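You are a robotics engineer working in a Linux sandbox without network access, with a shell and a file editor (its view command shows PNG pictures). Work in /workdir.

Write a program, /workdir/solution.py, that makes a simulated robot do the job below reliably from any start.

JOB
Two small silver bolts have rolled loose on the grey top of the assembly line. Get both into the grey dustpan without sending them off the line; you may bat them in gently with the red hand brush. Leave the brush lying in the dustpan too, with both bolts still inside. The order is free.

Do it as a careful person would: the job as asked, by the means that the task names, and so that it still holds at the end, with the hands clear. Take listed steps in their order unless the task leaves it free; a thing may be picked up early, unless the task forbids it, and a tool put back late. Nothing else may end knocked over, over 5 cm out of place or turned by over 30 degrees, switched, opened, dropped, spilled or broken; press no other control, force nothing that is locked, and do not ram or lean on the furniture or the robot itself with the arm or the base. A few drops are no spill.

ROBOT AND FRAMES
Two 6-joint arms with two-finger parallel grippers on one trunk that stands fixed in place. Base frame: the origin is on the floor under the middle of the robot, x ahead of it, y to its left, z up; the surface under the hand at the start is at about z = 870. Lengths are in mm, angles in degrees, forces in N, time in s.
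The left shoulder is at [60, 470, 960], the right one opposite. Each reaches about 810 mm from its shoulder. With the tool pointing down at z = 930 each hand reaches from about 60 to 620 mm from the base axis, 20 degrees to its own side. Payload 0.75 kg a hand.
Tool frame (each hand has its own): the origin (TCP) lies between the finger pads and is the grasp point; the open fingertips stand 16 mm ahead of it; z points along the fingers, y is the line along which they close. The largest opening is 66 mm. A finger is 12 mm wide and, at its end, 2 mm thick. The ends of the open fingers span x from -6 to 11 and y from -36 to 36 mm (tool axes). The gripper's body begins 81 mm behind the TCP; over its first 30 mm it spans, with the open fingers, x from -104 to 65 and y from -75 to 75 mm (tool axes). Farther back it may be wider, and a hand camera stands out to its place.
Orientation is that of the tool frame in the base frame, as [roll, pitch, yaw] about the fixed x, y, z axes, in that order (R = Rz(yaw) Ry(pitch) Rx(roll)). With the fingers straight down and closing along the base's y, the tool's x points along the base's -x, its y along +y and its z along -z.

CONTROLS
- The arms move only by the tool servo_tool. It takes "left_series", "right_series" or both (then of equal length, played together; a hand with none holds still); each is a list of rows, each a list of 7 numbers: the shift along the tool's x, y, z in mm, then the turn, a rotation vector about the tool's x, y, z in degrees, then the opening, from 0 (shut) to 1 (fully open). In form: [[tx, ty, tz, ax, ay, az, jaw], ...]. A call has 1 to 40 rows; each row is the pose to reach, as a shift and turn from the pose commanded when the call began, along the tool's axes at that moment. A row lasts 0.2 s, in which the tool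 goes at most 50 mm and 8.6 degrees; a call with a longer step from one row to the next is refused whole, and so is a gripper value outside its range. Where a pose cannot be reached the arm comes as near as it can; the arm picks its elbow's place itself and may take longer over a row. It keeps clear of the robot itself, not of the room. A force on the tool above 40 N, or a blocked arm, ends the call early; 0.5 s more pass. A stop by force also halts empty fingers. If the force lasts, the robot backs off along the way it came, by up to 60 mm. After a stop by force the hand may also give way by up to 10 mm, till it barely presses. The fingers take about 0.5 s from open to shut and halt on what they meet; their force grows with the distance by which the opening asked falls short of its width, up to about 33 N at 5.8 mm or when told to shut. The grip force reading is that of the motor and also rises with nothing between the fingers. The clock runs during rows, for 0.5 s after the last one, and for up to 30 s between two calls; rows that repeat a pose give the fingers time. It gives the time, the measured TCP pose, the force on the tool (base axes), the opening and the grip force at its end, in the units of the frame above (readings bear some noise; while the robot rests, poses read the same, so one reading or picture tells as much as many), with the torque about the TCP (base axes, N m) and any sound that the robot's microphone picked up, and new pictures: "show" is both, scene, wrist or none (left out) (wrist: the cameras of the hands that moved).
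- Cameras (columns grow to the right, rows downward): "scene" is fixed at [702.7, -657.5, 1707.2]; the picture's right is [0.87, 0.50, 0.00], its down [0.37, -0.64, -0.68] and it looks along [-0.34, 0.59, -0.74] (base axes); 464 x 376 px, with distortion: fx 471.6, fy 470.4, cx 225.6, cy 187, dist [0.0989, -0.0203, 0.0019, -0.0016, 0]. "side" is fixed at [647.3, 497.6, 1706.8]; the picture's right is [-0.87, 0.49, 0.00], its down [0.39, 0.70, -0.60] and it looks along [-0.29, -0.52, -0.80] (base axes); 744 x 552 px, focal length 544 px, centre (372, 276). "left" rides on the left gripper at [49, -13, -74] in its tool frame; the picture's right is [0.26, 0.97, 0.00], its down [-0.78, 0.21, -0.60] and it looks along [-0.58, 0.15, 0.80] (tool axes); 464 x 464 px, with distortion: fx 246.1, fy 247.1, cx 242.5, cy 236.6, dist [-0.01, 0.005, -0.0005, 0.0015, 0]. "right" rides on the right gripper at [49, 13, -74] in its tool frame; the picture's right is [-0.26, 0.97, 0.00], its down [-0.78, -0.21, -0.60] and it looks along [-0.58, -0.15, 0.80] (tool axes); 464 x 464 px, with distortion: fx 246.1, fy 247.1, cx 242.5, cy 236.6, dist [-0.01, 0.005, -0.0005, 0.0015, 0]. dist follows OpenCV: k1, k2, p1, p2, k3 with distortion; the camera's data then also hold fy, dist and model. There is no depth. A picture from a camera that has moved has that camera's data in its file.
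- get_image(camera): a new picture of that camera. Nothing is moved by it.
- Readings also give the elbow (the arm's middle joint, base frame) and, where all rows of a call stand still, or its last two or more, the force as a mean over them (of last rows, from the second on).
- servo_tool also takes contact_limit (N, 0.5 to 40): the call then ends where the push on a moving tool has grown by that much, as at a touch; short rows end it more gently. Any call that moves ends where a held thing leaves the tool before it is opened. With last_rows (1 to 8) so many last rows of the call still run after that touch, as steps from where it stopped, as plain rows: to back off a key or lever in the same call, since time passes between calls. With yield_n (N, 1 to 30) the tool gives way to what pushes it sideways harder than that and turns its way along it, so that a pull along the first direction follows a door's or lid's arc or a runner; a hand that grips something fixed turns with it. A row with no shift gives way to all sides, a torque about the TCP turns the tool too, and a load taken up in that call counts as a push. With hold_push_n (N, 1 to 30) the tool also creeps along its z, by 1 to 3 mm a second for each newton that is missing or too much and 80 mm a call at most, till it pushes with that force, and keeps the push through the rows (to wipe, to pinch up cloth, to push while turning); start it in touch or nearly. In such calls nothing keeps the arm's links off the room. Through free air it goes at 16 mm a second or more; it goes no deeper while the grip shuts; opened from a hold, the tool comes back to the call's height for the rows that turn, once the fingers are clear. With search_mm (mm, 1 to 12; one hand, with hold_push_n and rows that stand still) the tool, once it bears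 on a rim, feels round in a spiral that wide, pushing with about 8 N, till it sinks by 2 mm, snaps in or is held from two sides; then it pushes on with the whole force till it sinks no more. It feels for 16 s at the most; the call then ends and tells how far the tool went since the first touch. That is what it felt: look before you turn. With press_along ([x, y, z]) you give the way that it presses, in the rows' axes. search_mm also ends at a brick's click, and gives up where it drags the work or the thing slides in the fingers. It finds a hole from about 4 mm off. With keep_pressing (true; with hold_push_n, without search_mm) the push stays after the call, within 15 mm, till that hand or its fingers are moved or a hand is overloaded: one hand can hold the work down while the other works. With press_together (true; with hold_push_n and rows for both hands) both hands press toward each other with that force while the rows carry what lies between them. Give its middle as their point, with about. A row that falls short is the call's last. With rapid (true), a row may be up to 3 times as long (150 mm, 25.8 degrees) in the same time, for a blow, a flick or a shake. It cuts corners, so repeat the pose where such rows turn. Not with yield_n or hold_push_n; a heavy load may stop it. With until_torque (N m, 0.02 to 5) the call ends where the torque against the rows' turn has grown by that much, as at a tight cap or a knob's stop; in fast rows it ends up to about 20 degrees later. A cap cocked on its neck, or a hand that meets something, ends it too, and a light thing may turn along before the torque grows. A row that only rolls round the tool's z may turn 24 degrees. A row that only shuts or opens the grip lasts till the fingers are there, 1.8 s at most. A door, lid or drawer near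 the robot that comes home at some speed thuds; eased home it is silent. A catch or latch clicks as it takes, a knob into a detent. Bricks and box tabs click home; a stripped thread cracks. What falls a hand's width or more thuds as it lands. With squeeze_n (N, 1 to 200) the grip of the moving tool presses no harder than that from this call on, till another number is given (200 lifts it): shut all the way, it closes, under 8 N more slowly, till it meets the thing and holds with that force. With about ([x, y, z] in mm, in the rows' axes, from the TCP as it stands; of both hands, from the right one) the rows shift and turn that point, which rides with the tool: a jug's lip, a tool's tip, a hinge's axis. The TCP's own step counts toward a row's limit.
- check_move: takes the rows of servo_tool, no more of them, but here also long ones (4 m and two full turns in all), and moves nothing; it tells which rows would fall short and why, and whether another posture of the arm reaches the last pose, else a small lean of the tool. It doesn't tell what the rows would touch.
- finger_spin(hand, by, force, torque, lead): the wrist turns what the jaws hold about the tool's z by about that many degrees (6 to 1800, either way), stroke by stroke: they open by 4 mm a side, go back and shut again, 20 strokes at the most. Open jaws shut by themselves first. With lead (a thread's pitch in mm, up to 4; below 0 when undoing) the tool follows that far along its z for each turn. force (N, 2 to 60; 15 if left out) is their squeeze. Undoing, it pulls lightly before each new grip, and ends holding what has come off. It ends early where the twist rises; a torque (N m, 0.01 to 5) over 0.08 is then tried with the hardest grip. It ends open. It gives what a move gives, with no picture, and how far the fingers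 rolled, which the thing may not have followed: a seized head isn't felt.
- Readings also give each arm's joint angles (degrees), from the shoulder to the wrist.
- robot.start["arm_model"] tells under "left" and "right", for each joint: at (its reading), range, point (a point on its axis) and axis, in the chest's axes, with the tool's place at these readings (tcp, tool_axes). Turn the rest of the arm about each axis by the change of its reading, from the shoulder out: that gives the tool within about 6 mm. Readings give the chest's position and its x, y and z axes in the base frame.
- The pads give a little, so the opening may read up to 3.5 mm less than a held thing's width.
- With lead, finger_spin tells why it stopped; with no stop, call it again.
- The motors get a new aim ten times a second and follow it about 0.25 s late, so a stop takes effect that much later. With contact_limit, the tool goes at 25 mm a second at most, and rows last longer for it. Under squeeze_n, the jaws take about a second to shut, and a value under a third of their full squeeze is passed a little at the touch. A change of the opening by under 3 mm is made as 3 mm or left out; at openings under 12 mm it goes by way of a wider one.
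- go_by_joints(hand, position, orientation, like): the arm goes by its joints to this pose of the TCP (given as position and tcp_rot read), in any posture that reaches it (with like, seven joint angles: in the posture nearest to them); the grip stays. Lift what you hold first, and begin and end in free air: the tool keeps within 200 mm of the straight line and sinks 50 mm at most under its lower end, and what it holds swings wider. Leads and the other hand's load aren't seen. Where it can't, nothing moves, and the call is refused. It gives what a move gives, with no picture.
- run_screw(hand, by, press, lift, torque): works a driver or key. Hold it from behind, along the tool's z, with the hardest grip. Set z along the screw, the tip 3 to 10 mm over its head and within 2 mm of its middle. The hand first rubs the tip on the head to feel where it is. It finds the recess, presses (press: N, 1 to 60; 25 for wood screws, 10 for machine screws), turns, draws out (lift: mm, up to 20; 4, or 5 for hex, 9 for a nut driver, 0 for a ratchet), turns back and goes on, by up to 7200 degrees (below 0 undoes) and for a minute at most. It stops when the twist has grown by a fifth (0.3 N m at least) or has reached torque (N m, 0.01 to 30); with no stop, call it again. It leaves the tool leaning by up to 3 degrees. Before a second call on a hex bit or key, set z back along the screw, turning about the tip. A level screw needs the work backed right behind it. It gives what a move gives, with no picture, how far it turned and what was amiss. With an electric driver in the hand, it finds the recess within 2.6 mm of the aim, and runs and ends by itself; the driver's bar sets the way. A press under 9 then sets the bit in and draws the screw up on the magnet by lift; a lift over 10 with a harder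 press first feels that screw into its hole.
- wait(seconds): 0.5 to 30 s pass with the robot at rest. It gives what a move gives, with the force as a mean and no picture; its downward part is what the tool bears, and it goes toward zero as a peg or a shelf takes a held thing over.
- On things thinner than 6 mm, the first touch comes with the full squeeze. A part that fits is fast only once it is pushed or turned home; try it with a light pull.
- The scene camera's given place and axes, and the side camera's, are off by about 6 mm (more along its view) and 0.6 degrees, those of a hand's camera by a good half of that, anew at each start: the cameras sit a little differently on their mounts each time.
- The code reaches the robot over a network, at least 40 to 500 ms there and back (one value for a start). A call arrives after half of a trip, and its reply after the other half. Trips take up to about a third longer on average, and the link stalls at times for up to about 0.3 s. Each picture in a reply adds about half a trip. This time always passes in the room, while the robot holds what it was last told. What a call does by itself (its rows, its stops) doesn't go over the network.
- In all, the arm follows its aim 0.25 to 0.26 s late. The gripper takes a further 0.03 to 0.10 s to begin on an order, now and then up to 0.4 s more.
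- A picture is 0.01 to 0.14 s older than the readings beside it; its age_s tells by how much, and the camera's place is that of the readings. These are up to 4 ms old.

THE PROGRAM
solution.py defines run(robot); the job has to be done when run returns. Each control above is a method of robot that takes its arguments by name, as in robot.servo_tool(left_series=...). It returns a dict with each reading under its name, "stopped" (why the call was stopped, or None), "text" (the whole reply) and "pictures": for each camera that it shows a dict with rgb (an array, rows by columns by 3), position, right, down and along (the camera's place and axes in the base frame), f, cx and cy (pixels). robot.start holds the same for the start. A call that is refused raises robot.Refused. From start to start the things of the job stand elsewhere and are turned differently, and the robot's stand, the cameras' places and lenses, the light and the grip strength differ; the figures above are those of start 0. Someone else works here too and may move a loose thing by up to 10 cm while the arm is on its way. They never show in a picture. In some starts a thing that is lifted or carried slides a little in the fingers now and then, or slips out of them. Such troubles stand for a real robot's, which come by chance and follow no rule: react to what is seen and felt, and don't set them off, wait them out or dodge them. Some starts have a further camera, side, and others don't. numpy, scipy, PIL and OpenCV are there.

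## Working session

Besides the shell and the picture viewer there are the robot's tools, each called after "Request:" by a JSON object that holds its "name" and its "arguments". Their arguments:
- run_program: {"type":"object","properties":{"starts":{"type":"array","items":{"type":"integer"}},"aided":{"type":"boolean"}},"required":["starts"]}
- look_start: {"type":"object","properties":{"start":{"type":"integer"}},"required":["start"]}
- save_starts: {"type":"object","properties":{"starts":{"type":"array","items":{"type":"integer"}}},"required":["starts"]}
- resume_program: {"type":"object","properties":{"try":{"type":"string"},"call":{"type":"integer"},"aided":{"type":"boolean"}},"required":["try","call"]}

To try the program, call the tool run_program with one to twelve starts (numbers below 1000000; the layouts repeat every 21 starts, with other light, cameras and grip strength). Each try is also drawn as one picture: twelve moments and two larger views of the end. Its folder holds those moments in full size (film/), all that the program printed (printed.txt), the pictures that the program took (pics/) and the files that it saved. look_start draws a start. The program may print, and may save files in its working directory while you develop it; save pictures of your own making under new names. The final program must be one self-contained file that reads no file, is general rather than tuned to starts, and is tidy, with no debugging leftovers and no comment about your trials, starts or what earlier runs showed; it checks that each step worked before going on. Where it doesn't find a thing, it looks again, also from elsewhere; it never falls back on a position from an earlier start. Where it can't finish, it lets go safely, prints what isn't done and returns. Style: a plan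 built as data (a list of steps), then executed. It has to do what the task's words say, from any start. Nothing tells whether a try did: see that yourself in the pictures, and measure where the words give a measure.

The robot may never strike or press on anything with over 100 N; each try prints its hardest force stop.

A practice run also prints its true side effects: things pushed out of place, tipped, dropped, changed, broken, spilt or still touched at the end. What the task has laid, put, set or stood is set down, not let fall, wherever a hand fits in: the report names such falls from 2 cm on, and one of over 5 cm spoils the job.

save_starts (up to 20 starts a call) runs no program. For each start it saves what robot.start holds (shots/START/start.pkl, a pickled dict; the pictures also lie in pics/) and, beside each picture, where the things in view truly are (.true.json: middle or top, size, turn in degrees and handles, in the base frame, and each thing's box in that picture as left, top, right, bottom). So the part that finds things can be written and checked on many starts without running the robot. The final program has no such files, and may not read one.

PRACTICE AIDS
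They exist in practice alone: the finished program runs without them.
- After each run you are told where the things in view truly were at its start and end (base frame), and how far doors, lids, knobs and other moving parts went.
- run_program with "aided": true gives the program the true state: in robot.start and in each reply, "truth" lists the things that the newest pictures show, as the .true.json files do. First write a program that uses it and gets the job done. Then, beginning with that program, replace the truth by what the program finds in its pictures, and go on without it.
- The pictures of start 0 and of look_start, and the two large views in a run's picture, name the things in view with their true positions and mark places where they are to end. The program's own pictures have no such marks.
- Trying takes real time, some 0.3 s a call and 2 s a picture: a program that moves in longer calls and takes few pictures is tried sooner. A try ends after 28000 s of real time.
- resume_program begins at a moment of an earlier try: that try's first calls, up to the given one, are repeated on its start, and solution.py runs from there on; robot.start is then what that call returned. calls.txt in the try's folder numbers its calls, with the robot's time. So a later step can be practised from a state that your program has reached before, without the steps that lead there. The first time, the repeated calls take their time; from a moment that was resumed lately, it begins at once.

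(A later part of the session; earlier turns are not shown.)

Request:
{"name": "run_program", "arguments": {"starts": [27,38,39,29,23,26,24,2,3,6,13,17], "aided": true}}

```text
start 27: the program ran to its end; ended at 727 s after 364 calls; force stops 2, the hardest at 40 N; side effects: none; picture: runs/016_start27/film.png
truly, at the start (base frame, mm): terminal bolt middle [611.0, 215.0, 875.0], turned -136.0 degrees; dustpan middle [602.0, 50.0, 902.0], turned 0.0 degrees; terminal bolt middle [732.0, 239.0, 875.0], turned -147.0 degrees; hand brush middle [727.0, -170.0, 909.0], turned 158.0 degrees
truly, at the end (base frame, mm): terminal bolt middle [689.0, 126.0, 884.0], turned -84.0 degrees; dustpan middle [659.0, 63.0, 902.0], turned 0.0 degrees; terminal bolt middle [695.0, 116.0, 879.0], turned 153.0 degrees; hand brush middle [727.0, -170.0, 909.0], turned 158.0 degrees; wired breaker chassis middle [486.0, -636.0, 915.0], turned -89.0 degrees; wired breaker chassis middle [488.0, -756.0, 915.0], turned -89.0 degrees
Setback in 'put one bolt in the dustpan': no place for the bolt is within reach
Setback in 'put one bolt in the dustpan': no place for the bolt is within reach
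Setback in 'put one bolt in the dustpan': no place for the bolt is within reach
Setback in 'put one bolt in the dustpan': no place for the bolt is within reach
Setback in 'put the other bolt in the dustpan': no place for the bolt is within reach
Setback in 'put the other bolt in the dustpan': no place for the bolt is within reach
Setback in 'put the other bolt in the dustpan': no place for the bolt is within reach
Setback in 'put the other bolt in the dustpan': no place for the bolt is within reach
Setback in 'put the other bolt in the dustpan': the bolt is no longer where it was seen
Setback in 'lay the brush in the dustpan': the brush cannot be brought to the pan
Setback in 'lay the brush in the dustpan': the brush cannot be brought to the pan
Setback in 'lay the brush in the dustpan': the brush cannot be brought to the pan
Setback in 'lay the brush in the dustpan': the brush cannot be brought to the pan
Setback in 'lay the brush in the dustpan': the brush cannot be brought to the pan
Setback in 'lay the brush in the dustpan': the brush cannot be brought to the pan
Not done: put the other bolt in the dustpan; lay the brush in the dustpan
pics 50 cpu 76

start 38: the program ran to its end; ended at 340 s after 145 calls; force stops 4, the hardest at 40 N; side effects: none; picture: runs/016_start38/film.png
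truly, at the start (base frame, mm): terminal bolt middle [687.0, 250.0, 875.0], turned -11.0 degrees; dustpan middle [628.0, -18.0, 902.0], turned 161.0 degrees; terminal bolt middle [760.0, 189.0, 875.0], turned -101.0 degrees; hand brush middle [554.0, -306.0, 909.0], turned 165.0 degrees
truly, at the end (base frame, mm): terminal bolt middle [595.0, 47.0, 879.0], turned -38.0 degrees; dustpan middle [627.0, -18.0, 902.0], turned 161.0 degrees; terminal bolt middle [541.0, 25.0, 879.0], turned -127.0 degrees; hand brush middle [622.0, 0.0, 912.0], turned -151.0 degrees; wired breaker chassis middle [436.0, -686.0, 915.0], turned -89.0 degrees; wired breaker chassis middle [614.0, -568.0, 915.0], turned -91.0 degrees
Setback in 'put the other bolt in the dustpan': the left arm stopped in row 3 (left hand): the force on the tool passed its limit at 40 N (the readings are from after the stop); the commanded pose is now the measured one
Setback in 'put the other bolt in the dustpan': the left arm stopped in row 10 (left hand): the force on the tool passed its limit at 40 N (the readings are from after the stop); the commanded pose is now the measured one
Both bolts and the brush lie in the dustpan.
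pics 25 cpu 25

start 39: the program ran to its end; ended at 364 s after 162 calls; force stops 5, the hardest at 40 N; side effects: none; picture: runs/016_start39/film.png
truly, at the start (base frame, mm): terminal bolt middle [330.0, 293.0, 875.0], turned -56.0 degrees; dustpan middle [564.0, 65.0, 902.0], turned -84.0 degrees; terminal bolt middle [506.0, 363.0, 875.0], turned 144.0 degrees; hand brush middle [390.0, -166.0, 909.0], turned 5.0 degrees
truly, at the end (base frame, mm): terminal bolt middle [493.0, 36.0, 879.0], turned -91.0 degrees; dustpan middle [564.0, 65.0, 902.0], turned -84.0 degrees; terminal bolt middle [603.0, 0.0, 879.0], turned 140.0 degrees; hand brush middle [512.0, -11.0, 913.0], turned 35.0 degrees; wired breaker chassis middle [336.0, -586.0, 915.0], turned -89.0 degrees; wired breaker chassis middle [514.0, -468.0, 915.0], turned -91.0 degrees; wired breaker chassis middle [518.0, -586.0, 915.0], turned -91.0 degrees; wired breaker chassis middle [338.0, -706.0, 915.0], turned -89.0 degrees; wired breaker chassis middle [515.0, -703.0, 915.0], turned -89.0 degrees
Setback in 'lay the brush in the dustpan': the right arm stopped in row 7 (right hand): the force on the tool passed its limit at 40 N (the readings are from after the stop); the commanded pose is now the measured one
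Setback in 'lay the brush in the dustpan': the right arm stopped in row 13 (right hand): the force on the tool passed its limit at 40 N (the readings are from after the stop); the commanded pose is now the measured one
Both bolts and the brush lie in the dustpan.
pics 26 cpu 34

start 29: the program ran to its end; ended at 596 s after 273 calls; force stops 0; side effects: none; picture: runs/016_start29/film.png
truly, at the start (base frame, mm): terminal bolt middle [541.0, 199.0, 875.0], turned -31.0 degrees; dustpan middle [552.0, 50.0, 902.0], turned 0.0 degrees; terminal bolt middle [614.0, 202.0, 875.0], turned -56.0 degrees; hand brush middle [646.0, -208.0, 909.0], turned 22.0 degrees
truly, at the end (base frame, mm): terminal bolt middle [530.0, 82.0, 878.0], turned -96.0 degrees; dustpan middle [550.0, 50.0, 902.0], turned 0.0 degrees; terminal bolt middle [553.0, 120.0, 879.0], turned -84.0 degrees; hand brush middle [646.0, -208.0, 909.0], turned 22.0 degrees; wired breaker chassis middle [436.0, -637.0, 915.0], turned -89.0 degrees; wired breaker chassis middle [614.0, -518.0, 915.0], turned -91.0 degrees; wired breaker chassis middle [437.0, -756.0, 915.0], turned -89.0 degrees; wired breaker chassis middle [618.0, -636.0, 915.0], turned -92.0 degrees
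Setback in 'put the other bolt in the dustpan': the fingers missed the bolt
Setback in 'put the other bolt in the dustpan': the fingers missed the bolt
Setback in 'put the other bolt in the dustpan': the fingers missed the bolt
Setback in 'put the other bolt in the dustpan': the fingers missed the bolt
Setback in 'put the other bolt in the dustpan': the fingers missed the bolt
Setback in 'lay the brush in the dustpan': the brush is no longer where it was seen
Setback in 'lay the brush in the dustpan': the brush is no longer where it was seen
Setback in 'lay the brush in the dustpan': the brush is no longer where it was seen
Setback in 'lay the brush in the dustpan': the brush is no longer where it was seen
Setback in 'lay the brush in the dustpan': the brush is no longer where it was seen
Setback in 'lay the brush in the dustpan': the brush is no longer where it was seen
Not done: put the other bolt in the dustpan; lay the brush in the dustpan
pics 53 cpu 75

start 23: the program ran to its end; ended at 277 s after 124 calls; force stops 0; side effects: none; picture: runs/016_start23/film.png
truly, at the start (base frame, mm): terminal bolt middle [628.0, 144.0, 875.0], turned -4.0 degrees; dustpan middle [524.0, -30.0, 902.0], turned 5.0 degrees; terminal bolt middle [690.0, 320.0, 875.0], turned 86.0 degrees; hand brush middle [638.0, -286.0, 909.0], turned 155.0 degrees
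truly, at the end (base frame, mm): terminal bolt middle [601.0, 53.0, 879.0], turned -52.0 degrees; dustpan middle [524.0, -30.0, 902.0], turned 5.0 degrees; terminal bolt middle [552.0, 50.0, 879.0], turned 125.0 degrees; hand brush middle [583.0, 3.0, 913.0], turned -114.0 degrees; wired breaker chassis middle [436.0, -686.0, 915.0], turned -89.0 degrees; wired breaker chassis middle [614.0, -568.0, 915.0], turned -91.0 degrees
Both bolts and the brush lie in the dustpan.
pics 24 cpu 32

start 26: the program ran to its end; ended at 298 s after 117 calls; force stops 0; side effects: none; picture: runs/016_start26/film.png
truly, at the start (base frame, mm): terminal bolt middle [453.0, 274.0, 875.0], turned 2.0 degrees; dustpan middle [452.0, 100.0, 902.0], turned 0.0 degrees; terminal bolt middle [528.0, 273.0, 875.0], turned -103.0 degrees; hand brush middle [456.0, -169.0, 909.0], turned 128.0 degrees
truly, at the end (base frame, mm): terminal bolt middle [509.0, 164.0, 879.0], turned -74.0 degrees; dustpan middle [452.0, 101.0, 902.0], turned 0.0 degrees; terminal bolt middle [475.0, 137.0, 879.0], turned -35.0 degrees; hand brush middle [542.0, 123.0, 913.0], turned -133.0 degrees; wired breaker chassis middle [336.0, -586.0, 915.0], turned -89.0 degrees; wired breaker chassis middle [514.0, -468.0, 915.0], turned -91.0 degrees; wired breaker chassis middle [338.0, -706.0, 915.0], turned -89.0 degrees; wired breaker chassis middle [518.0, -586.0, 915.0], turned -91.0 degrees; wired breaker chassis middle [515.0, -703.0, 915.0], turned -89.0 degrees
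Both bolts and the brush lie in the dustpan.
pics 25 cpu 56

start 24: the program ran to its end; ended at 605 s after 255 calls; force stops 1, the hardest at 40 N; side effects: none; picture: runs/016_start24/film.png
truly, at the start (base frame, mm): terminal bolt middle [508.0, 264.0, 875.0], turned -87.0 degrees; dustpan middle [520.0, -10.0, 902.0], turned -2.0 degrees; terminal bolt middle [642.0, 301.0, 875.0], turned -6.0 degrees; hand brush middle [737.0, -258.0, 909.0], turned -153.0 degrees
truly, at the end (base frame, mm): terminal bolt middle [600.0, 58.0, 879.0], turned -79.0 degrees; dustpan middle [520.0, -11.0, 902.0], turned -2.0 degrees; terminal bolt middle [548.0, 59.0, 879.0], turned -73.0 degrees; hand brush middle [687.0, -49.0, 902.0], turned -154.0 degrees; wired breaker chassis middle [486.0, -687.0, 915.0], turned -89.0 degrees
Setback in 'lay the brush in the dustpan': the brush was not found
Setback in 'lay the brush in the dustpan': the brush was not found
Setback in 'lay the brush in the dustpan': the brush was not found
Setback in 'lay the brush in the dustpan': the brush was not found
Setback in 'lay the brush in the dustpan': the brush was not found
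Not done: lay the brush in the dustpan
pics 65 cpu 70

start 2: the program ran to its end; ended at 285 s after 125 calls; force stops 0; side effects: none; picture: runs/016_start2/film.png
truly, at the start (base frame, mm): terminal bolt middle [628.0, 144.0, 875.0], turned -4.0 degrees; dustpan middle [524.0, -30.0, 902.0], turned 5.0 degrees; terminal bolt middle [690.0, 320.0, 875.0], turned 86.0 degrees; hand brush middle [638.0, -286.0, 909.0], turned 155.0 degrees
truly, at the end (base frame, mm): terminal bolt middle [614.0, 43.0, 879.0], turned -74.0 degrees; dustpan middle [524.0, -30.0, 902.0], turned 5.0 degrees; terminal bolt middle [566.0, 39.0, 879.0], turned 110.0 degrees; hand brush middle [604.0, -16.0, 913.0], turned -127.0 degrees; wired breaker chassis middle [436.0, -686.0, 915.0], turned -89.0 degrees; wired breaker chassis middle [614.0, -568.0, 915.0], turned -91.0 degrees
Both bolts and the brush lie in the dustpan.
pics 24 cpu 39

start 3: the program ran to its end; ended at 338 s after 141 calls; force stops 0; side effects: none; picture: runs/016_start3/film.png
truly, at the start (base frame, mm): terminal bolt middle [508.0, 264.0, 875.0], turned -87.0 degrees; dustpan middle [520.0, -10.0, 902.0], turned -2.0 degrees; terminal bolt middle [642.0, 301.0, 875.0], turned -6.0 degrees; hand brush middle [737.0, -257.0, 909.0], turned -153.0 degrees
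truly, at the end (base frame, mm): terminal bolt middle [607.0, 67.0, 879.0], turned -69.0 degrees; dustpan middle [520.0, -10.0, 902.0], turned -2.0 degrees; terminal bolt middle [557.0, 53.0, 879.0], turned -14.0 degrees; hand brush middle [591.0, 27.0, 913.0], turned -122.0 degrees; wired breaker chassis middle [486.0, -686.0, 915.0], turned -89.0 degrees
Both bolts and the brush lie in the dustpan.
pics 25 cpu 41

start 6: the program ran to its end; ended at 343 s after 154 calls; force stops 0; side effects: none; picture: runs/016_start6/film.png
truly, at the start (base frame, mm): terminal bolt middle [611.0, 214.0, 875.0], turned -136.0 degrees; dustpan middle [602.0, 50.0, 902.0], turned 0.0 degrees; terminal bolt middle [732.0, 238.0, 875.0], turned -147.0 degrees; hand brush middle [727.0, -170.0, 909.0], turned 158.0 degrees
truly, at the end (base frame, mm): terminal bolt middle [650.0, 100.0, 879.0], turned -107.0 degrees; dustpan middle [603.0, 58.0, 902.0], turned 0.0 degrees; terminal bolt middle [620.0, 128.0, 879.0], turned -179.0 degrees; hand brush middle [624.0, -124.0, 888.0], turned -178.0 degrees; wired breaker chassis middle [486.0, -637.0, 915.0], turned -89.0 degrees; wired breaker chassis middle [487.0, -756.0, 915.0], turned -89.0 degrees
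Setback in 'lay the brush in the dustpan': the right arm stopped in row 15 (right hand): the held thing left the tool; the commanded pose is now the measured one
Setback in 'lay the brush in the dustpan': the brush cannot be brought to the pan
Setback in 'lay the brush in the dustpan': the brush cannot be brought to the pan
Setback in 'lay the brush in the dustpan': the brush cannot be brought to the pan
Setback in 'lay the brush in the dustpan': the brush cannot be brought to the pan
Setback in 'lay the brush in the dustpan': the brush cannot be brought to the pan
Not done: lay the brush in the dustpan
pics 27 cpu 41

start 13: the program ran to its end; ended at 291 s after 124 calls; force stops 0; side effects: none; picture: runs/016_start13/film.png
truly, at the start (base frame, mm): terminal bolt middle [446.0, 206.0, 875.0], turned -53.0 degrees; dustpan middle [523.0, -10.0, 902.0], turned -27.0 degrees; terminal bolt middle [731.0, 302.0, 875.0], turned -88.0 degrees; hand brush middle [542.0, -260.0, 909.0], turned 1.0 degrees
truly, at the end (base frame, mm): terminal bolt middle [570.0, 45.0, 879.0], turned -28.0 degrees; dustpan middle [522.0, -10.0, 902.0], turned -26.0 degrees; terminal bolt middle [552.0, 10.0, 879.0], turned -120.0 degrees; hand brush middle [513.0, -69.0, 912.0], turned 22.0 degrees; wired breaker chassis middle [386.0, -636.0, 915.0], turned -89.0 degrees; wired breaker chassis middle [564.0, -518.0, 915.0], turned -91.0 degrees; wired breaker chassis middle [388.0, -756.0, 915.0], turned -89.0 degrees; wired breaker chassis middle [568.0, -636.0, 915.0], turned -91.0 degrees
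Both bolts and the brush lie in the dustpan.
pics 25 cpu 45

start 17: the program ran to its end; ended at 390 s after 157 calls; force stops 9, the hardest at 40 N; side effects: none; picture: runs/016_start17/film.png
truly, at the start (base frame, mm): terminal bolt middle [687.0, 250.0, 875.0], turned -11.0 degrees; dustpan middle [628.0, -18.0, 902.0], turned 161.0 degrees; terminal bolt middle [760.0, 189.0, 875.0], turned -101.0 degrees; hand brush middle [553.0, -306.0, 909.0], turned 165.0 degrees
truly, at the end (base frame, mm): terminal bolt middle [595.0, 44.0, 879.0], turned -38.0 degrees; dustpan middle [627.0, -19.0, 902.0], turned 161.0 degrees; terminal bolt middle [583.0, -77.0, 879.0], turned -132.0 degrees; hand brush middle [625.0, 6.0, 912.0], turned -151.0 degrees; wired breaker chassis middle [436.0, -687.0, 915.0], turned -89.0 degrees; wired breaker chassis middle [614.0, -568.0, 915.0], turned -91.0 degrees
Setback in 'put the other bolt in the dustpan': the left arm stopped in row 7 (left hand): the force on the tool passed its limit at 40 N (the readings are from after the stop); the commanded pose is now the measured one
Setback in 'put the other bolt in the dustpan': the left arm stopped in row 6 (left hand): the force on the tool passed its limit at 40 N (the readings are from after the stop); the commanded pose is now the measured one
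Setback in 'put the other bolt in the dustpan': the left arm stopped in row 9 (left hand): the force on the tool passed its limit at 40 N (the readings are from after the stop); the commanded pose is now the measured one
Setback in 'put the other bolt in the dustpan': the left arm stopped in row 10 (left hand): the force on the tool passed its limit at 40 N (the readings are from after the stop); the commanded pose is now the measured one
Both bolts and the brush lie in the dustpan.
pics 25 cpu 32
```

```bash
cd /workdir && grep -v "move " runs/016_start29/dev.txt | cut -c1-210 | head -150
```

```text
[0 0] TRUTH terminal bolt [541. 199. 875.] -31
[0 0] TRUTH dustpan [552.  50. 902.] 0
[0 0] TRUTH terminal bolt [614. 202. 875.] -56
[0 0] TRUTH hand brush [ 646. -208.  909.] 22
[12 22] look #0 right discover_pan lean 22
[12 22] find_pan 0.78 n77 (585,46,0 y-0)
[14 27] look #1 right calibrate lean 31
[14 27] find_pan 0.69 n81 (587,36,0 y1) d 10.3
[16 36] look #2 right calibrate lean 39
[16 36] find_pan 0.59 n71 (613,47,0 y-2) d 28.2
[18 47] look #3 right calibrate lean 40
[18 47] find_pan 0.79 n96 (587,40,0 y0) d 6.1
[20 52] look #4 right calibrate lean 34
[20 52] find_pan 0.71 n77 (590,37,0 y-0) d 10.2
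[20 52] measure_offsets right off [ 0.1 -0.5  0.1 -0.3  2.1 -5. ] cam [-0.2 -5.5  2.6  0.6  0.9 -0.1] mount [ 1.9 -3.3 -3.4] pan (586,40,0 y4) misfit [3.7 6.6 1.7 2.3] scores [0.69, 0.59, 0.79, 0.71]
[20 52] study found  known 0+0 edges 405 825 brush (642,-210,0 y26)
[20 52] study found  known 0+0 edges 405 837 brush (642,-210,0 y26)
[20 52] study found  known 0+0 edges 363 837 brush (642,-210,0 y26)
[20 52] study found  known 0+0 edges 363 837 brush (642,-210,0 y26)
[22 61] look #5 right sight_brush lean 18
[22 61] study found  known 0+0 edges 363 831 brush (630,-205,0 y27)
[22 61] plan_brush cost 104 [ 600. -220.   64.] lean 30 roll 0 open 54 q [25. 31. 75.  3. 41.  2.] u -33 place (-12,-48,3 y60)
[25 74] look #6 left calibrate lean 26
[25 74] find_pan 0.79 n94 (586,46,0 y0) d 5.6
[27 78] look #7 left calibrate lean 31
[27 78] find_pan 0.81 n86 (584,44,0 y-0) d 4.5
[29 86] look #8 left calibrate lean 31
[29 86] find_pan 0.78 n82 (590,46,0 y1) d 7.2
[31 91] look #9 left calibrate lean 29
[31 91] find_pan 0.75 n79 (588,45,0 y0) d 5.3
[31 91] measure_offsets left off [-0.   0.2  0.  -0.2  1.5 -0.8] cam [ 1.1  1.6  0.5 -0.1  0.1 -0. ] mount [ 0.  -2.2 -0.1] pan (584,49,0 y1) misfit [0.5 0.4 0.6 1. ] scores [0.79, 0.81, 0.78, 0.75]
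[31 91] study found (523,182,0 y151) (594,192,0 y127) known 0+2 edges 363 834 brush (630,-205,0 y27)
[31 91] study found  known 0+2 edges 363 831 brush (630,-205,0 y27)
[31 91] study found  known 0+2 edges 363 831 brush (630,-205,0 y27)
[31 91] study found (593,192,0 y122) known 0+2 edges 363 831 brush (630,-205,0 y27)
[31 91] plan_bolt_grasp (593,192,0 y122) cost 19 [592. 194.  18.] lean 24 roll 0 open 45 q [-20.  46.  54. -21.  65.  62.]
[31 91] plan_bolt_grasp (523,182,0 y151) cost 63 [522. 184.  18.] lean 24 roll 0 open 54 q [-24.  31.  82. -21.  50.  56.]
[33 97] look #10 left take_bolt lean 14
[33 97] study found (528,186,0 y156) (599,194,0 y133) known 0+2 edges 363 831 brush (630,-205,0 y27)
[33 97] plan_bolt_grasp (599,194,0 y133) cost 21 [597. 197.  18.] lean 30 roll 0 open 45 q [-19.  41.  65. -26.  53.  58.]
[35 101] look #11 left take_bolt lean 30
[35 101] study found  known 0+2 edges 363 831 brush (630,-205,0 y27)
[35 101] plan_bolt_grasp (599,194,0 y133) cost 18 [597. 197.  18.] lean 30 roll 0 open 45 q [-19.  41.  65. -26.  53.  58.]
[41 111] ease z 16.2 F [-2.0, -0.2, 3.6]
[42 112] grip l 0 -> 6.8 z 15.9 F 5
[42 112] plan_bolt_release cost 19 [571. 101.  25.] lean 24 roll 0 open 23 q [-29.  54.  38. -20.  73.  59.] in pan [-10.   60.   12.5]
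[50 129] TRUTH terminal bolt [571. 116. 931.] -85
[50 129] look #12 right watch_pan lean 32
[50 129] find_pan 0.79 n99 (563,49,0 y5) d 24.7
[50 129] plan_bolt_release cost 15 [548. 110.  25.] lean 24 roll 0 open 23 q [-29.  46.  53. -21.  66.  62.] in pan [-10.   60.   12.5]
[59 148] grip l 14 -> 13.6 z 22.3 F 8
[60 150] grip l 23 -> 22.6 z 22.3 F 9
[62 154] let_go [548. 110.  25.] lean 24 roll 0 open 23 q [-29.  46.  53. -21.  66.  62.]
[64 158] TRUTH terminal bolt [555. 120. 879.] -84
[64 158] look #13 left inspect_pan lean 22
[64 158] find_pan 0.80 n106 (585,41,0 y4) d 23.5
[64 158] study found (524,184,0 y157) known 1+1 edges 363 831 brush (630,-205,0 y27)
[64 158] plan_bolt_grasp (524,184,0 y157) cost 74 [526. 190.  15.] lean 20 roll 0 open 57 q [-22.  41.  63. -20.  74. -88.]
[66 161] look #14 left take_bolt lean 10
[66 161] study found (525,187,0 y159) known 1+1 edges 363 831 brush (630,-205,0 y27)
[66 161] plan_bolt_grasp (525,187,0 y159) cost 65 [526. 194.  15.] lean 20 roll 0 open 57 q [-22.  40.  65. -20.  73. -89.]
[68 169] look #15 left take_bolt lean 20
[68 169] study found  known 1+1 edges 339 831 brush (630,-205,0 y27)
[68 169] plan_bolt_grasp (525,187,0 y159) cost 61 [526. 194.  15.] lean 20 roll 0 open 57 q [-22.  40.  65. -20.  73. -89.]
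[74 179] ease z 14.3 F [-0.4, -0.5, 4.2]
[75 180] grip l 0 -> 31.6 z 14.2 F 5
[75 180] plan_bolt_release cost 74 [552.  59.  35.] lean 24 roll 0 open 48 q [-44.  53.  38.  18.  71. -49.] in pan [-30.   20.   22.4]
[83 201] TRUTH terminal bolt [551.  81. 936.] -96
[83 201] look #16 right watch_pan lean 32
[83 201] find_pan 0.75 n81 (562,49,0 y4) d 24.0
[83 201] plan_bolt_release cost 46 [530.  67.  26.] lean 16 roll 0 open 48 q [-43.  51.  40.  12.  75. -46.] in pan [-30.  20.  14.]
[89 217] grip l 39 -> 38.8 z 22.6 F 13
[90 218] grip l 48 -> 47.6 z 19.4 F 18
[92 222] let_go [530.  67.  26.] lean 16 roll 0 open 48 q [-43.  51.  40.  12.  75. -46.]
[98 234] TRUTH terminal bolt [530.  82. 878.] -96
[98 234] look #17 left inspect_pan lean 22
[98 234] find_pan 0.79 n104 (583,41,0 y4) d 22.5
[98 234] study found  known 2+0 edges 339 831 brush (630,-205,0 y27)
[100 239] look #18 left inspect_pan lean 27
[100 239] find_pan 0.82 n103 (586,40,0 y3) d 2.9
[100 239] study found (547,113,0 y70) known 1+0 edges 339 831 brush (657,-209,0 y27)
[102 248] look #19 left inspect_pan lean 27
[102 248] find_pan 0.73 n88 (584,39,0 y4) d 1.9
[102 248] study found (545,111,0 y96) known 1+0 edges 339 831 brush (657,-209,0 y27)
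[104 257] look #20 left inspect_pan lean 30
[104 257] find_pan 0.74 n93 (585,42,0 y3) d 2.7
[104 257] study found  known 1+0 edges 339 831 brush (657,-209,0 y27)
[106 265] look #21 left search lean 10
[106 265] study found (550,113,0 y77) known 1+0 edges 339 828 brush (657,-209,0 y27)
[108 268] look #22 left search lean 29
[108 268] study found  known 1+0 edges 339 828 brush (657,-209,0 y27)
[110 272] look #23 left search lean 3
[110 272] study found  known 1+0 edges 318 828 brush (657,-209,0 y27)
[113 281] look #24 right search lean 10
[113 281] study found  known 1+0 edges 318 828 brush (624,-201,0 y28)
[115 285] look #25 right search lean 30
[115 285] study found  known 1+0 edges 318 825 brush (624,-201,0 y28)
[117 289] look #26 right search lean 2
[117 289] study found  known 1+0 edges 318 825 brush (614,-186,0 y29)
[120 298] look #27 left search lean 18
[120 298] study found (549,112,0 y79) known 1+0 edges 318 825 brush None
[122 301] look #28 left search lean 38
[122 301] study found (566,118,0 y-139) known 1+0 edges 318 825 brush None
[124 305] look #29 left search lean 2
[124 305] study found  known 1+0 edges 321 825 brush (657,-209,0 y27)
[127 317] look #30 right search lean 30
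[127 317] study found (479,-53,0 y102) known 1+1 edges 321 825 brush (609,-172,18 y33 up0.00)
[127 317] plan_bolt_grasp (479,-53,0 y102) cost 54 [479. -53.  18.] lean 16 roll 0 open 56 q [ 49.  45.  55. -10.  64.  45.]
[131 329] look #31 right take_bolt lean 10
[131 329] study found  known 1+1 edges 321 825 brush (609,-172,18 y33 up0.00)
[131 329] plan_bolt_grasp (479,-53,0 y102) cost 51 [479. -53.  18.] lean 16 roll 0 open 56 q [ 49.  45.  55. -10.  64.  45.]
[133 334] look #32 right take_bolt lean 16
[133 334] study found  known 1+1 edges 321 825 brush (609,-172,18 y33 up0.00)
[133 334] plan_bolt_grasp (479,-53,0 y102) cost 50 [479. -53.  18.] lean 16 roll 0 open 56 q [ 49.  45.  55. -10.  64.  45.]
[139 343] ease z 23.5 F [6.4, 8.7, 11.2]
[140 345] grip r 0 -> 0.0 z 22.2 F 12
[140 345] __init__ SETBACK the fingers missed the bolt
[143 348] grip r 16 -> 16.0 z 22.8 F 15
[145 352] plan_bolt_grasp (479,-53,0 y102) cost 60 [475. -54.  18.] lean 35 roll 0 open 56 q [ 53.  36.  77. -33.  41.  66.]
[147 356] look #33 right take_bolt lean 9
[147 356] study found  known 1+1 edges 321 825 brush (609,-172,18 y33 up0.00)
[147 356] plan_bolt_grasp (479,-53,0 y102) cost 60 [474. -54.  16.] lean 10 roll 0 open 56 q [  46.   47.   51.   -6.   73. -139.]
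[150 367] look #34 right take_bolt lean 10
[150 367] study found  known 1+1 edges 318 825 brush (609,-172,18 y33 up0.00)
[150 367] plan_bolt_grasp (479,-53,0 y102) cost 53 [474. -54.  16.] lean 10 roll 0 open 56 q [  46.   47.   51.   -6.   73. -139.]
[156 378] ease z 24.3 F [13.2, 15.0, 10.6]
[157 380] grip r 0 -> 0.0 z 23.6 F 9
[157 380] __init__ SETBACK the fingers missed the bolt
[160 383] grip r 16 -> 15.4 z 23.0 F 5
[162 387] plan_bolt_grasp (479,-53,0 y102) cost 61 [470. -54.  15.] lean 30 roll 0 open 56 q [  51.   36.   76.  -25.   46. -122.]
[166 400] look #35 right take_bolt lean 10
[166 400] study found  known 1+1 edges 318 825 brush (609,-172,18 y33 up0.00)
[166 400] plan_bolt_grasp (479,-53,0 y102) cost 62 [475. -54.  18.] lean 35 roll 0 open 56 q [ 53.  36.  77. -33.  41.  66.]
[170 408] look #36 right take_bolt lean 35
[170 408] study found  known 1+1 edges 318 825 brush (609,-172,18 y33 up0.00)
[170 408] plan_bolt_grasp (479,-53,0 y102) cost 59 [475. -54.  18.] lean 35 roll 0 open 56 q [ 53.  36.  77. -33.  41.  66.]
[176 418] ease z 20.5 F [4.5, 7.9, 6.5]
[177 419] grip r 0 -> 0.0 z 20.2 F 4
[177 419] __init__ SETBACK the fingers missed the bolt
[180 423] grip r 16 -> 16.0 z 19.5 F 8
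[182 427] plan_bolt_grasp (479,-53,0 y102) cost 65 [479. -53.  18.] lean 16 roll 0 open 56 q [ 49.  45.  55. -10.  64.  45.]
[186 435] look #37 right take_bolt lean 10
[186 435] study found  known 1+1 edges 318 825 brush (609,-172,18 y33 up0.00)
[186 435] plan_bolt_grasp (479,-53,0 y102) cost 66 [470. -54.  15.] lean 30 roll 0 open 56 q [  51.   36.   76.  -25.   46. -122.]
[191 449] look #38 right take_bolt lean 30
[191 449] study found  known 1+1 edges 321 825 brush (609,-172,18 y33 up0.00)
[191 449] plan_bolt_grasp (479,-53,0 y102) cost 60 [470. -54.  15.] lean 30 roll 0 open 56 q [  51.   36.   76.  -25.   46. -122.]
[197 459] ease z 19.1 F [0.7, 1.1, 4.8]
[198 460] grip r 0 -> 0.0 z 18.6 F 6
[198 460] __init__ SETBACK the fingers missed the bolt
```

View /workdir/runs/016_start29/film.png

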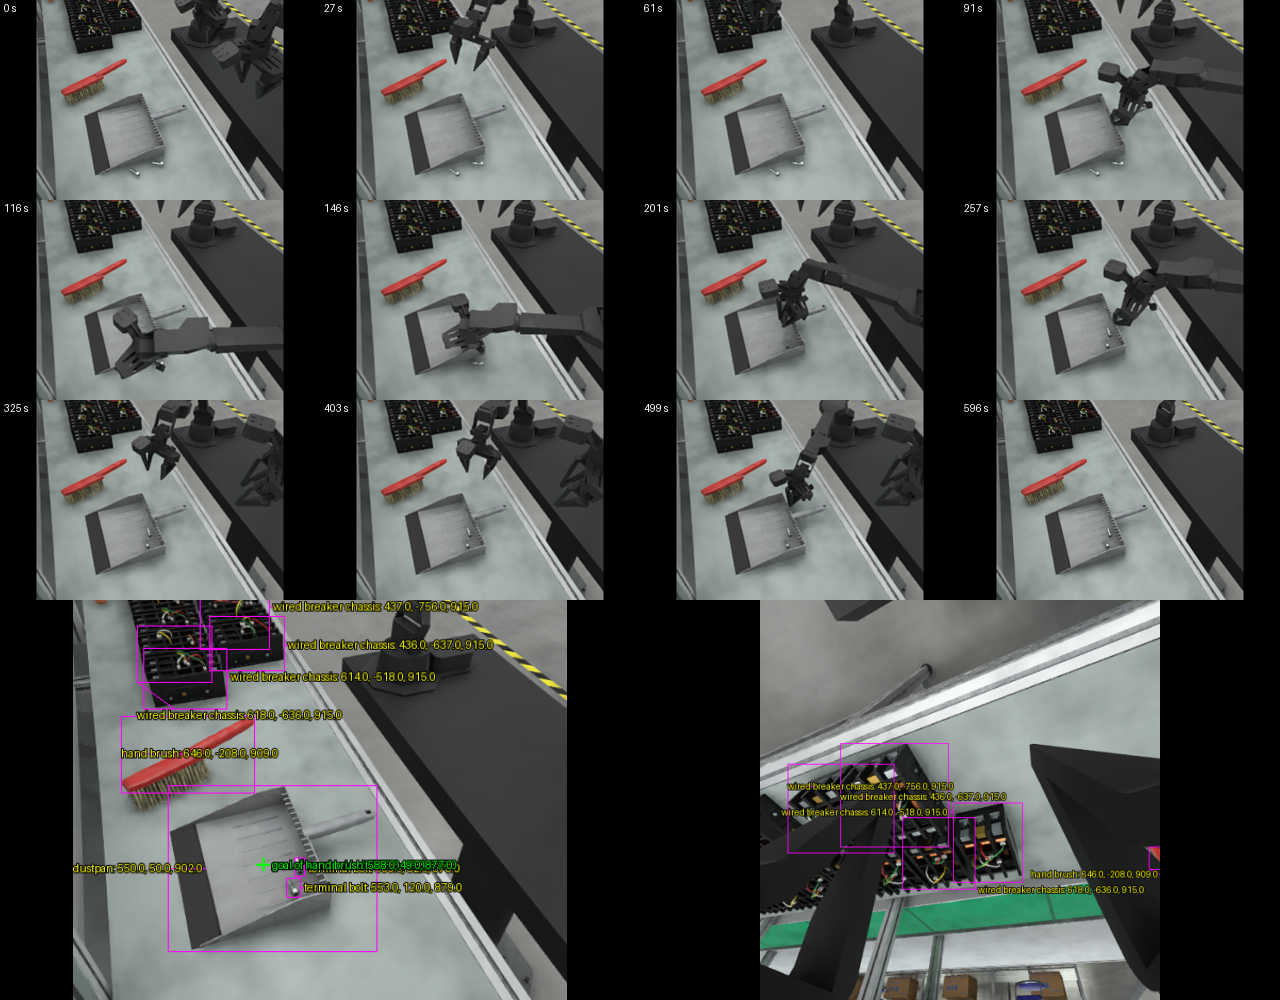

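```bash
cd /workdir && grep -v "move " runs/016_start27/dev.txt | cut -c1-190 | sed -n 1,125p
```

```text
[0 0] TRUTH terminal bolt [611. 215. 875.] -136
[0 0] TRUTH dustpan [602.  50. 902.] 0
[0 0] TRUTH terminal bolt [732. 239. 875.] -147
[0 0] TRUTH hand brush [ 727. -170.  909.] 158
[10 18] look #0 right discover_pan lean 22
[10 18] find_pan 0.67 n72 (662,86,0 y-11)
[12 24] look #1 right calibrate lean 41
[12 24] find_pan 0.71 n84 (648,52,0 y-6) d 37.1
[14 33] TRUTH dustpan [659.  63. 902.] 0
[14 33] look #2 right calibrate lean 51
[14 33] find_pan 0.78 n90 (708,50,0 y-5) d 57.6
[17 46] look #3 right calibrate lean 47
[17 46] find_pan 0.76 n101 (701,47,0 y-4) d 7.4
[19 51] look #4 right calibrate lean 46
[19 51] find_pan 0.79 n88 (704,49,0 y-4) d 4.0
[19 51] measure_offsets right off [-0.8  1.3 -2.  -1.6  2.1 -5.2] cam [-6.5 -8.5 -0.2  0.  -0.  -0.1] mount [1.5 0.9 0.2] pan (700,45,0 y-2) misfit [16.7  4.7  5.4  7.4] scores [0.71, 0.78, 
[19 51] measure_offsets right off [-0.4  0.   0.3 -2.3  1.  -4.5] cam [-2.9 -1.1 -1.4  0.   0.2 -0.1] mount [1.5 0.9 0.2] pan (703,45,0 y-1) misfit [0.7 0.5 0.4] scores [0.78, 0.76, 0.79]
[19 51] study found  known 0+0 edges 495 834 brush (669,-215,33 y-11 up0.19)
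[19 51] study found  known 0+0 edges 495 882 brush (669,-215,33 y-11 up0.19)
[19 51] study found  known 0+0 edges 447 885 brush (669,-215,33 y-11 up0.19)
[19 51] study found  known 0+0 edges 447 885 brush (669,-215,33 y-11 up0.19)
[21 58] look #5 right sight_brush lean 22
[21 58] study found  known 0+0 edges 447 885 brush (728,-189,0 y157)
[21 58] plan_brush cost inf 
[24 68] look #6 left calibrate lean 34
[24 68] find_pan 0.79 n103 (700,60,0 y-2) d 15.0
[26 74] look #7 left calibrate lean 42
[26 74] find_pan 0.76 n74 (702,59,0 y-2) d 14.5
[29 83] look #8 left calibrate lean 43
[29 83] find_pan 0.74 n82 (697,59,0 y-2) d 15.4
[31 91] look #9 left calibrate lean 38
[31 91] find_pan 0.67 n79 (701,49,0 y0) d 4.5
[31 91] measure_offsets left off [-0.8  0.1 -0.2 -0.6 -1.2 -2.9] cam [ 3.2  0.1 -2.3  0.2 -0.1 -0. ] mount [-1.5  0.4  4.1] pan (697,50,0 y0) misfit [2.2 0.8 1.1 2.6] scores [0.79, 0.76, 0.7
[31 91] study found (740,220,0 y-149) known 0+1 edges 447 888 brush (728,-189,0 y157)
[31 91] study found  known 0+1 edges 447 888 brush (728,-189,0 y157)
[31 91] study found  known 0+1 edges 447 888 brush (728,-189,0 y157)
[31 91] study found  known 0+1 edges 447 888 brush (728,-189,0 y157)
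[31 91] plan_bolt_grasp (740,220,0 y-149) cost 69 [736. 226.  17.] lean 47 roll 0 open 57 q [-12.  58.  41. -36.  48.  57.]
[33 99] look #10 left take_bolt lean 30
[33 99] study found (743,224,0 y-153) known 0+1 edges 447 891 brush (728,-189,0 y157)
[33 99] plan_bolt_grasp (743,224,0 y-153) cost 75 [738. 227.  14.] lean 41 roll -7 open 56 q [-18.  55.  43.  -5.  43.   1.]
[35 102] look #11 left take_bolt lean 41
[35 102] study found (744,225,0 y-151) known 0+1 edges 447 891 brush (728,-189,0 y157)
[35 102] plan_bolt_grasp (744,225,0 y-151) cost 75 [740. 230.  17.] lean 47 roll 0 open 58 q [-12.  56.  44. -33.  44.  51.]
[44 120] ease z 16.5 F [20.3, -2.4, 4.8]
[45 122] grip l 0 -> 31.9 z 16.5 F 16
[45 122] plan_bolt_release cost inf 
[51 134] grip l 39 -> 38.9 z 20.7 F 4
[52 135] grip l 58 -> 58.0 z 19.4 F 12
[54 139] let_go [740. 230.  17.] lean 47 roll 0 open 58 q [-12.  56.  44. -33.  44.  51.]
[54 139] __init__ SETBACK no place for the bolt is within reach
[62 153] look #12 left search lean 18
[62 153] study found (621,204,0 y-136) (741,225,0 y-149) known 0+2 edges 447 891 brush (728,-189,0 y157)
[62 153] plan_bolt_grasp (621,204,0 y-136) cost 44 [620. 205.  18.] lean 16 roll 0 open 56 q [-23.  47.  50.  -5.  69.  24.]
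[62 153] plan_bolt_grasp (741,225,0 y-149) cost 70 [737. 230.  17.] lean 47 roll 0 open 57 q [-11.  58.  40. -36.  49.  58.]
[64 157] look #13 left take_bolt lean 14
[64 157] study found (622,205,0 y-136) (740,226,0 y-149) known 0+2 edges 447 891 brush (728,-189,0 y157)
[64 157] plan_bolt_grasp (622,205,0 y-136) cost 43 [621. 206.  18.] lean 16 roll 0 open 56 q [-23.  47.  50.  -5.  69.  25.]
[66 160] look #14 left take_bolt lean 17
[66 160] study found (623,207,0 y-138) known 0+2 edges 447 891 brush (728,-189,0 y157)
[66 160] plan_bolt_grasp (623,207,0 y-138) cost 42 [622. 207.  18.] lean 16 roll 0 open 56 q [-23.  47.  50.  -6.  70.  27.]
[76 179] ease z 16.8 F [19.2, -8.6, 9.9]
[77 180] grip l 0 -> 31.1 z 16.2 F 16
[77 180] plan_bolt_release cost inf 
[83 193] grip l 38 -> 38.1 z 16.2 F 10
[84 194] grip l 56 -> 55.7 z 16.9 F 5
[86 198] let_go [622. 207.  18.] lean 16 roll 0 open 56 q [-23.  47.  50.  -6.  70.  27.]
[86 198] __init__ SETBACK no place for the bolt is within reach
[90 203] plan_bolt_grasp (740,226,0 y-149) cost 67 [736. 231.  17.] lean 47 roll 0 open 57 q [-11.  57.  42. -37.  49.  58.]
[92 206] look #15 left take_bolt lean 30
[92 206] study found (741,226,0 y-150) known 0+1 edges 447 894 brush (728,-189,0 y157)
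[92 206] plan_bolt_grasp (741,226,0 y-150) cost 70 [737. 231.  17.] lean 47 roll 0 open 57 q [-11.  58.  39. -37.  50.  58.]
[94 211] look #16 left take_bolt lean 47
[94 211] study found (745,227,0 y-151) known 0+1 edges 447 894 brush (728,-189,0 y157)
[94 211] plan_bolt_grasp (745,227,0 y-151) cost 73 [740. 232.  17.] lean 47 roll 0 open 58 q [-12.  56.  44. -33.  44.  51.]
[104 229] ease z 16.9 F [-15.1, 2.4, 0.9]
[105 231] grip l 0 -> 31.9 z 15.9 F 4
[105 231] plan_bolt_release cost inf 
[110 242] grip l 39 -> 39.2 z 16.8 F 13
[111 243] grip l 58 -> 57.7 z 16.7 F 6
[113 247] let_go [740. 232.  17.] lean 47 roll 0 open 58 q [-12.  56.  44. -33.  44.  51.]
[113 247] __init__ SETBACK no place for the bolt is within reach
[120 259] TRUTH terminal bolt [729. 245. 875.] -147
[120 259] look #17 left search lean 18
[120 259] study found (621,205,0 y45) (740,229,0 y-154) known 0+2 edges 447 894 brush (728,-189,0 y157)
[120 259] plan_bolt_grasp (621,205,0 y45) cost 44 [621. 205.  18.] lean 16 roll 0 open 56 q [-23.  47.  51.  -5.  69.  23.]
[120 259] plan_bolt_grasp (740,229,0 y-154) cost 67 [736. 232.  14.] lean 41 roll -7 open 54 q [-19.  54.  46.   3.  41. -11.]
[122 263] look #18 left take_bolt lean 14
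[122 263] study found (620,206,0 y48) (740,232,0 y-150) known 0+2 edges 447 894 brush (728,-189,0 y157)
[122 263] plan_bolt_grasp (620,206,0 y48) cost 42 [620. 206.  18.] lean 16 roll 0 open 56 q [-23.  46.  52.  -4.  68.  21.]
[124 266] look #19 left take_bolt lean 16
[124 266] study found (622,208,0 y-137) known 0+2 edges 447 894 brush (728,-189,0 y157)
[124 266] plan_bolt_grasp (622,208,0 y-137) cost 42 [622. 208.  18.] lean 16 roll 0 open 56 q [-23.  47.  50.  -6.  69.  26.]
[131 279] ease z 16.7 F [17.3, -6.8, 9.0]
[132 281] grip l 0 -> 31.1 z 16.1 F 2
[132 281] plan_bolt_release cost inf 
[138 293] grip l 38 -> 38.1 z 16.0 F 5
[139 294] grip l 56 -> 55.7 z 16.6 F 13
[141 299] let_go [622. 208.  18.] lean 16 roll 0 open 56 q [-23.  47.  50.  -6.  69.  26.]
[141 299] __init__ SETBACK no place for the bolt is within reach
[145 304] plan_bolt_grasp (740,232,0 y-150) cost 68 [736. 237.  17.] lean 47 roll 0 open 57 q [-11.  58.  41. -38.  50.  60.]
[147 307] look #20 left take_bolt lean 30
[147 307] study found (741,231,0 y-151) known 0+1 edges 447 894 brush (728,-189,0 y157)
[147 307] plan_bolt_grasp (741,231,0 y-151) cost 67 [736. 234.  14.] lean 41 roll -7 open 54 q [-19.  54.  46.   5.  41. -15.]
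[149 310] look #21 left take_bolt lean 40
[149 310] study found (740,230,0 y-151) known 0+1 edges 447 894 brush (728,-189,0 y157)
[149 310] plan_bolt_grasp (740,230,0 y-151) cost 67 [735. 232.  17.] lean 44 roll 0 open 56 q [-20.  51.  52.   8.  35.  -8.]
[155 321] ease z 15.7 F [-7.9, 3.2, 0.4]
[156 322] grip l 0 -> 6.7 z 15.1 F 6
[156 322] plan_bolt_release cost 113 [690. 108.  31.] lean 40 roll 0 open 23 q [-30.  60.  31.   3.  51.  -0.] in pan [-10.   60.   20.1]
[163 340] TRUTH terminal bolt [688. 120. 932.] 153
[163 340] look #22 right watch_pan lean 32
[163 340] find_pan 0.76 n91 (703,42,0 y-2) d 3.0
[168 350] grip l 14 -> 13.7 z 28.3 F 25
[169 352] grip l 23 -> 22.7 z 27.9 F 22
[171 356] STOP stopped in row 9 (left hand): the force on the tool passed its limit at 40 N (the readings are from after the stop); the commanded elbows 31.1 53.1
[171 356] __init__ SETBACK the left arm stopped in row 9 (left hand): the force on the tool passed its limit at 40 N (the readings are fr
[173 358] let_go [690. 108.  31.] lean 40 roll 0 open 23 q [-30.  60.  31.   3.  51.  -0.]
[179 370] TRUTH terminal bolt [696. 116. 879.] 153
[179 370] look #23 left inspect_pan lean 34
[179 370] find_pan 0.80 n104 (701,50,0 y-2) d 4.9
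[179 370] study found (619,206,0 y60) (704,101,0 y140) known 1+1 edges 447 894 brush (728,-189,0 y157)
[179 370] plan_bolt_grasp (619,206,0 y60) cost 35 [619. 211.  13.] lean 12 roll -7 open 45 q [-21.  53.  39.  -8.  81. -95.]
[181 374] look #24 left take_bolt lean 14
[181 374] study found (619,210,0 y49) (708,101,0 y152) known 1+1 edges 447 894 brush (728,-189,0 y157)
```

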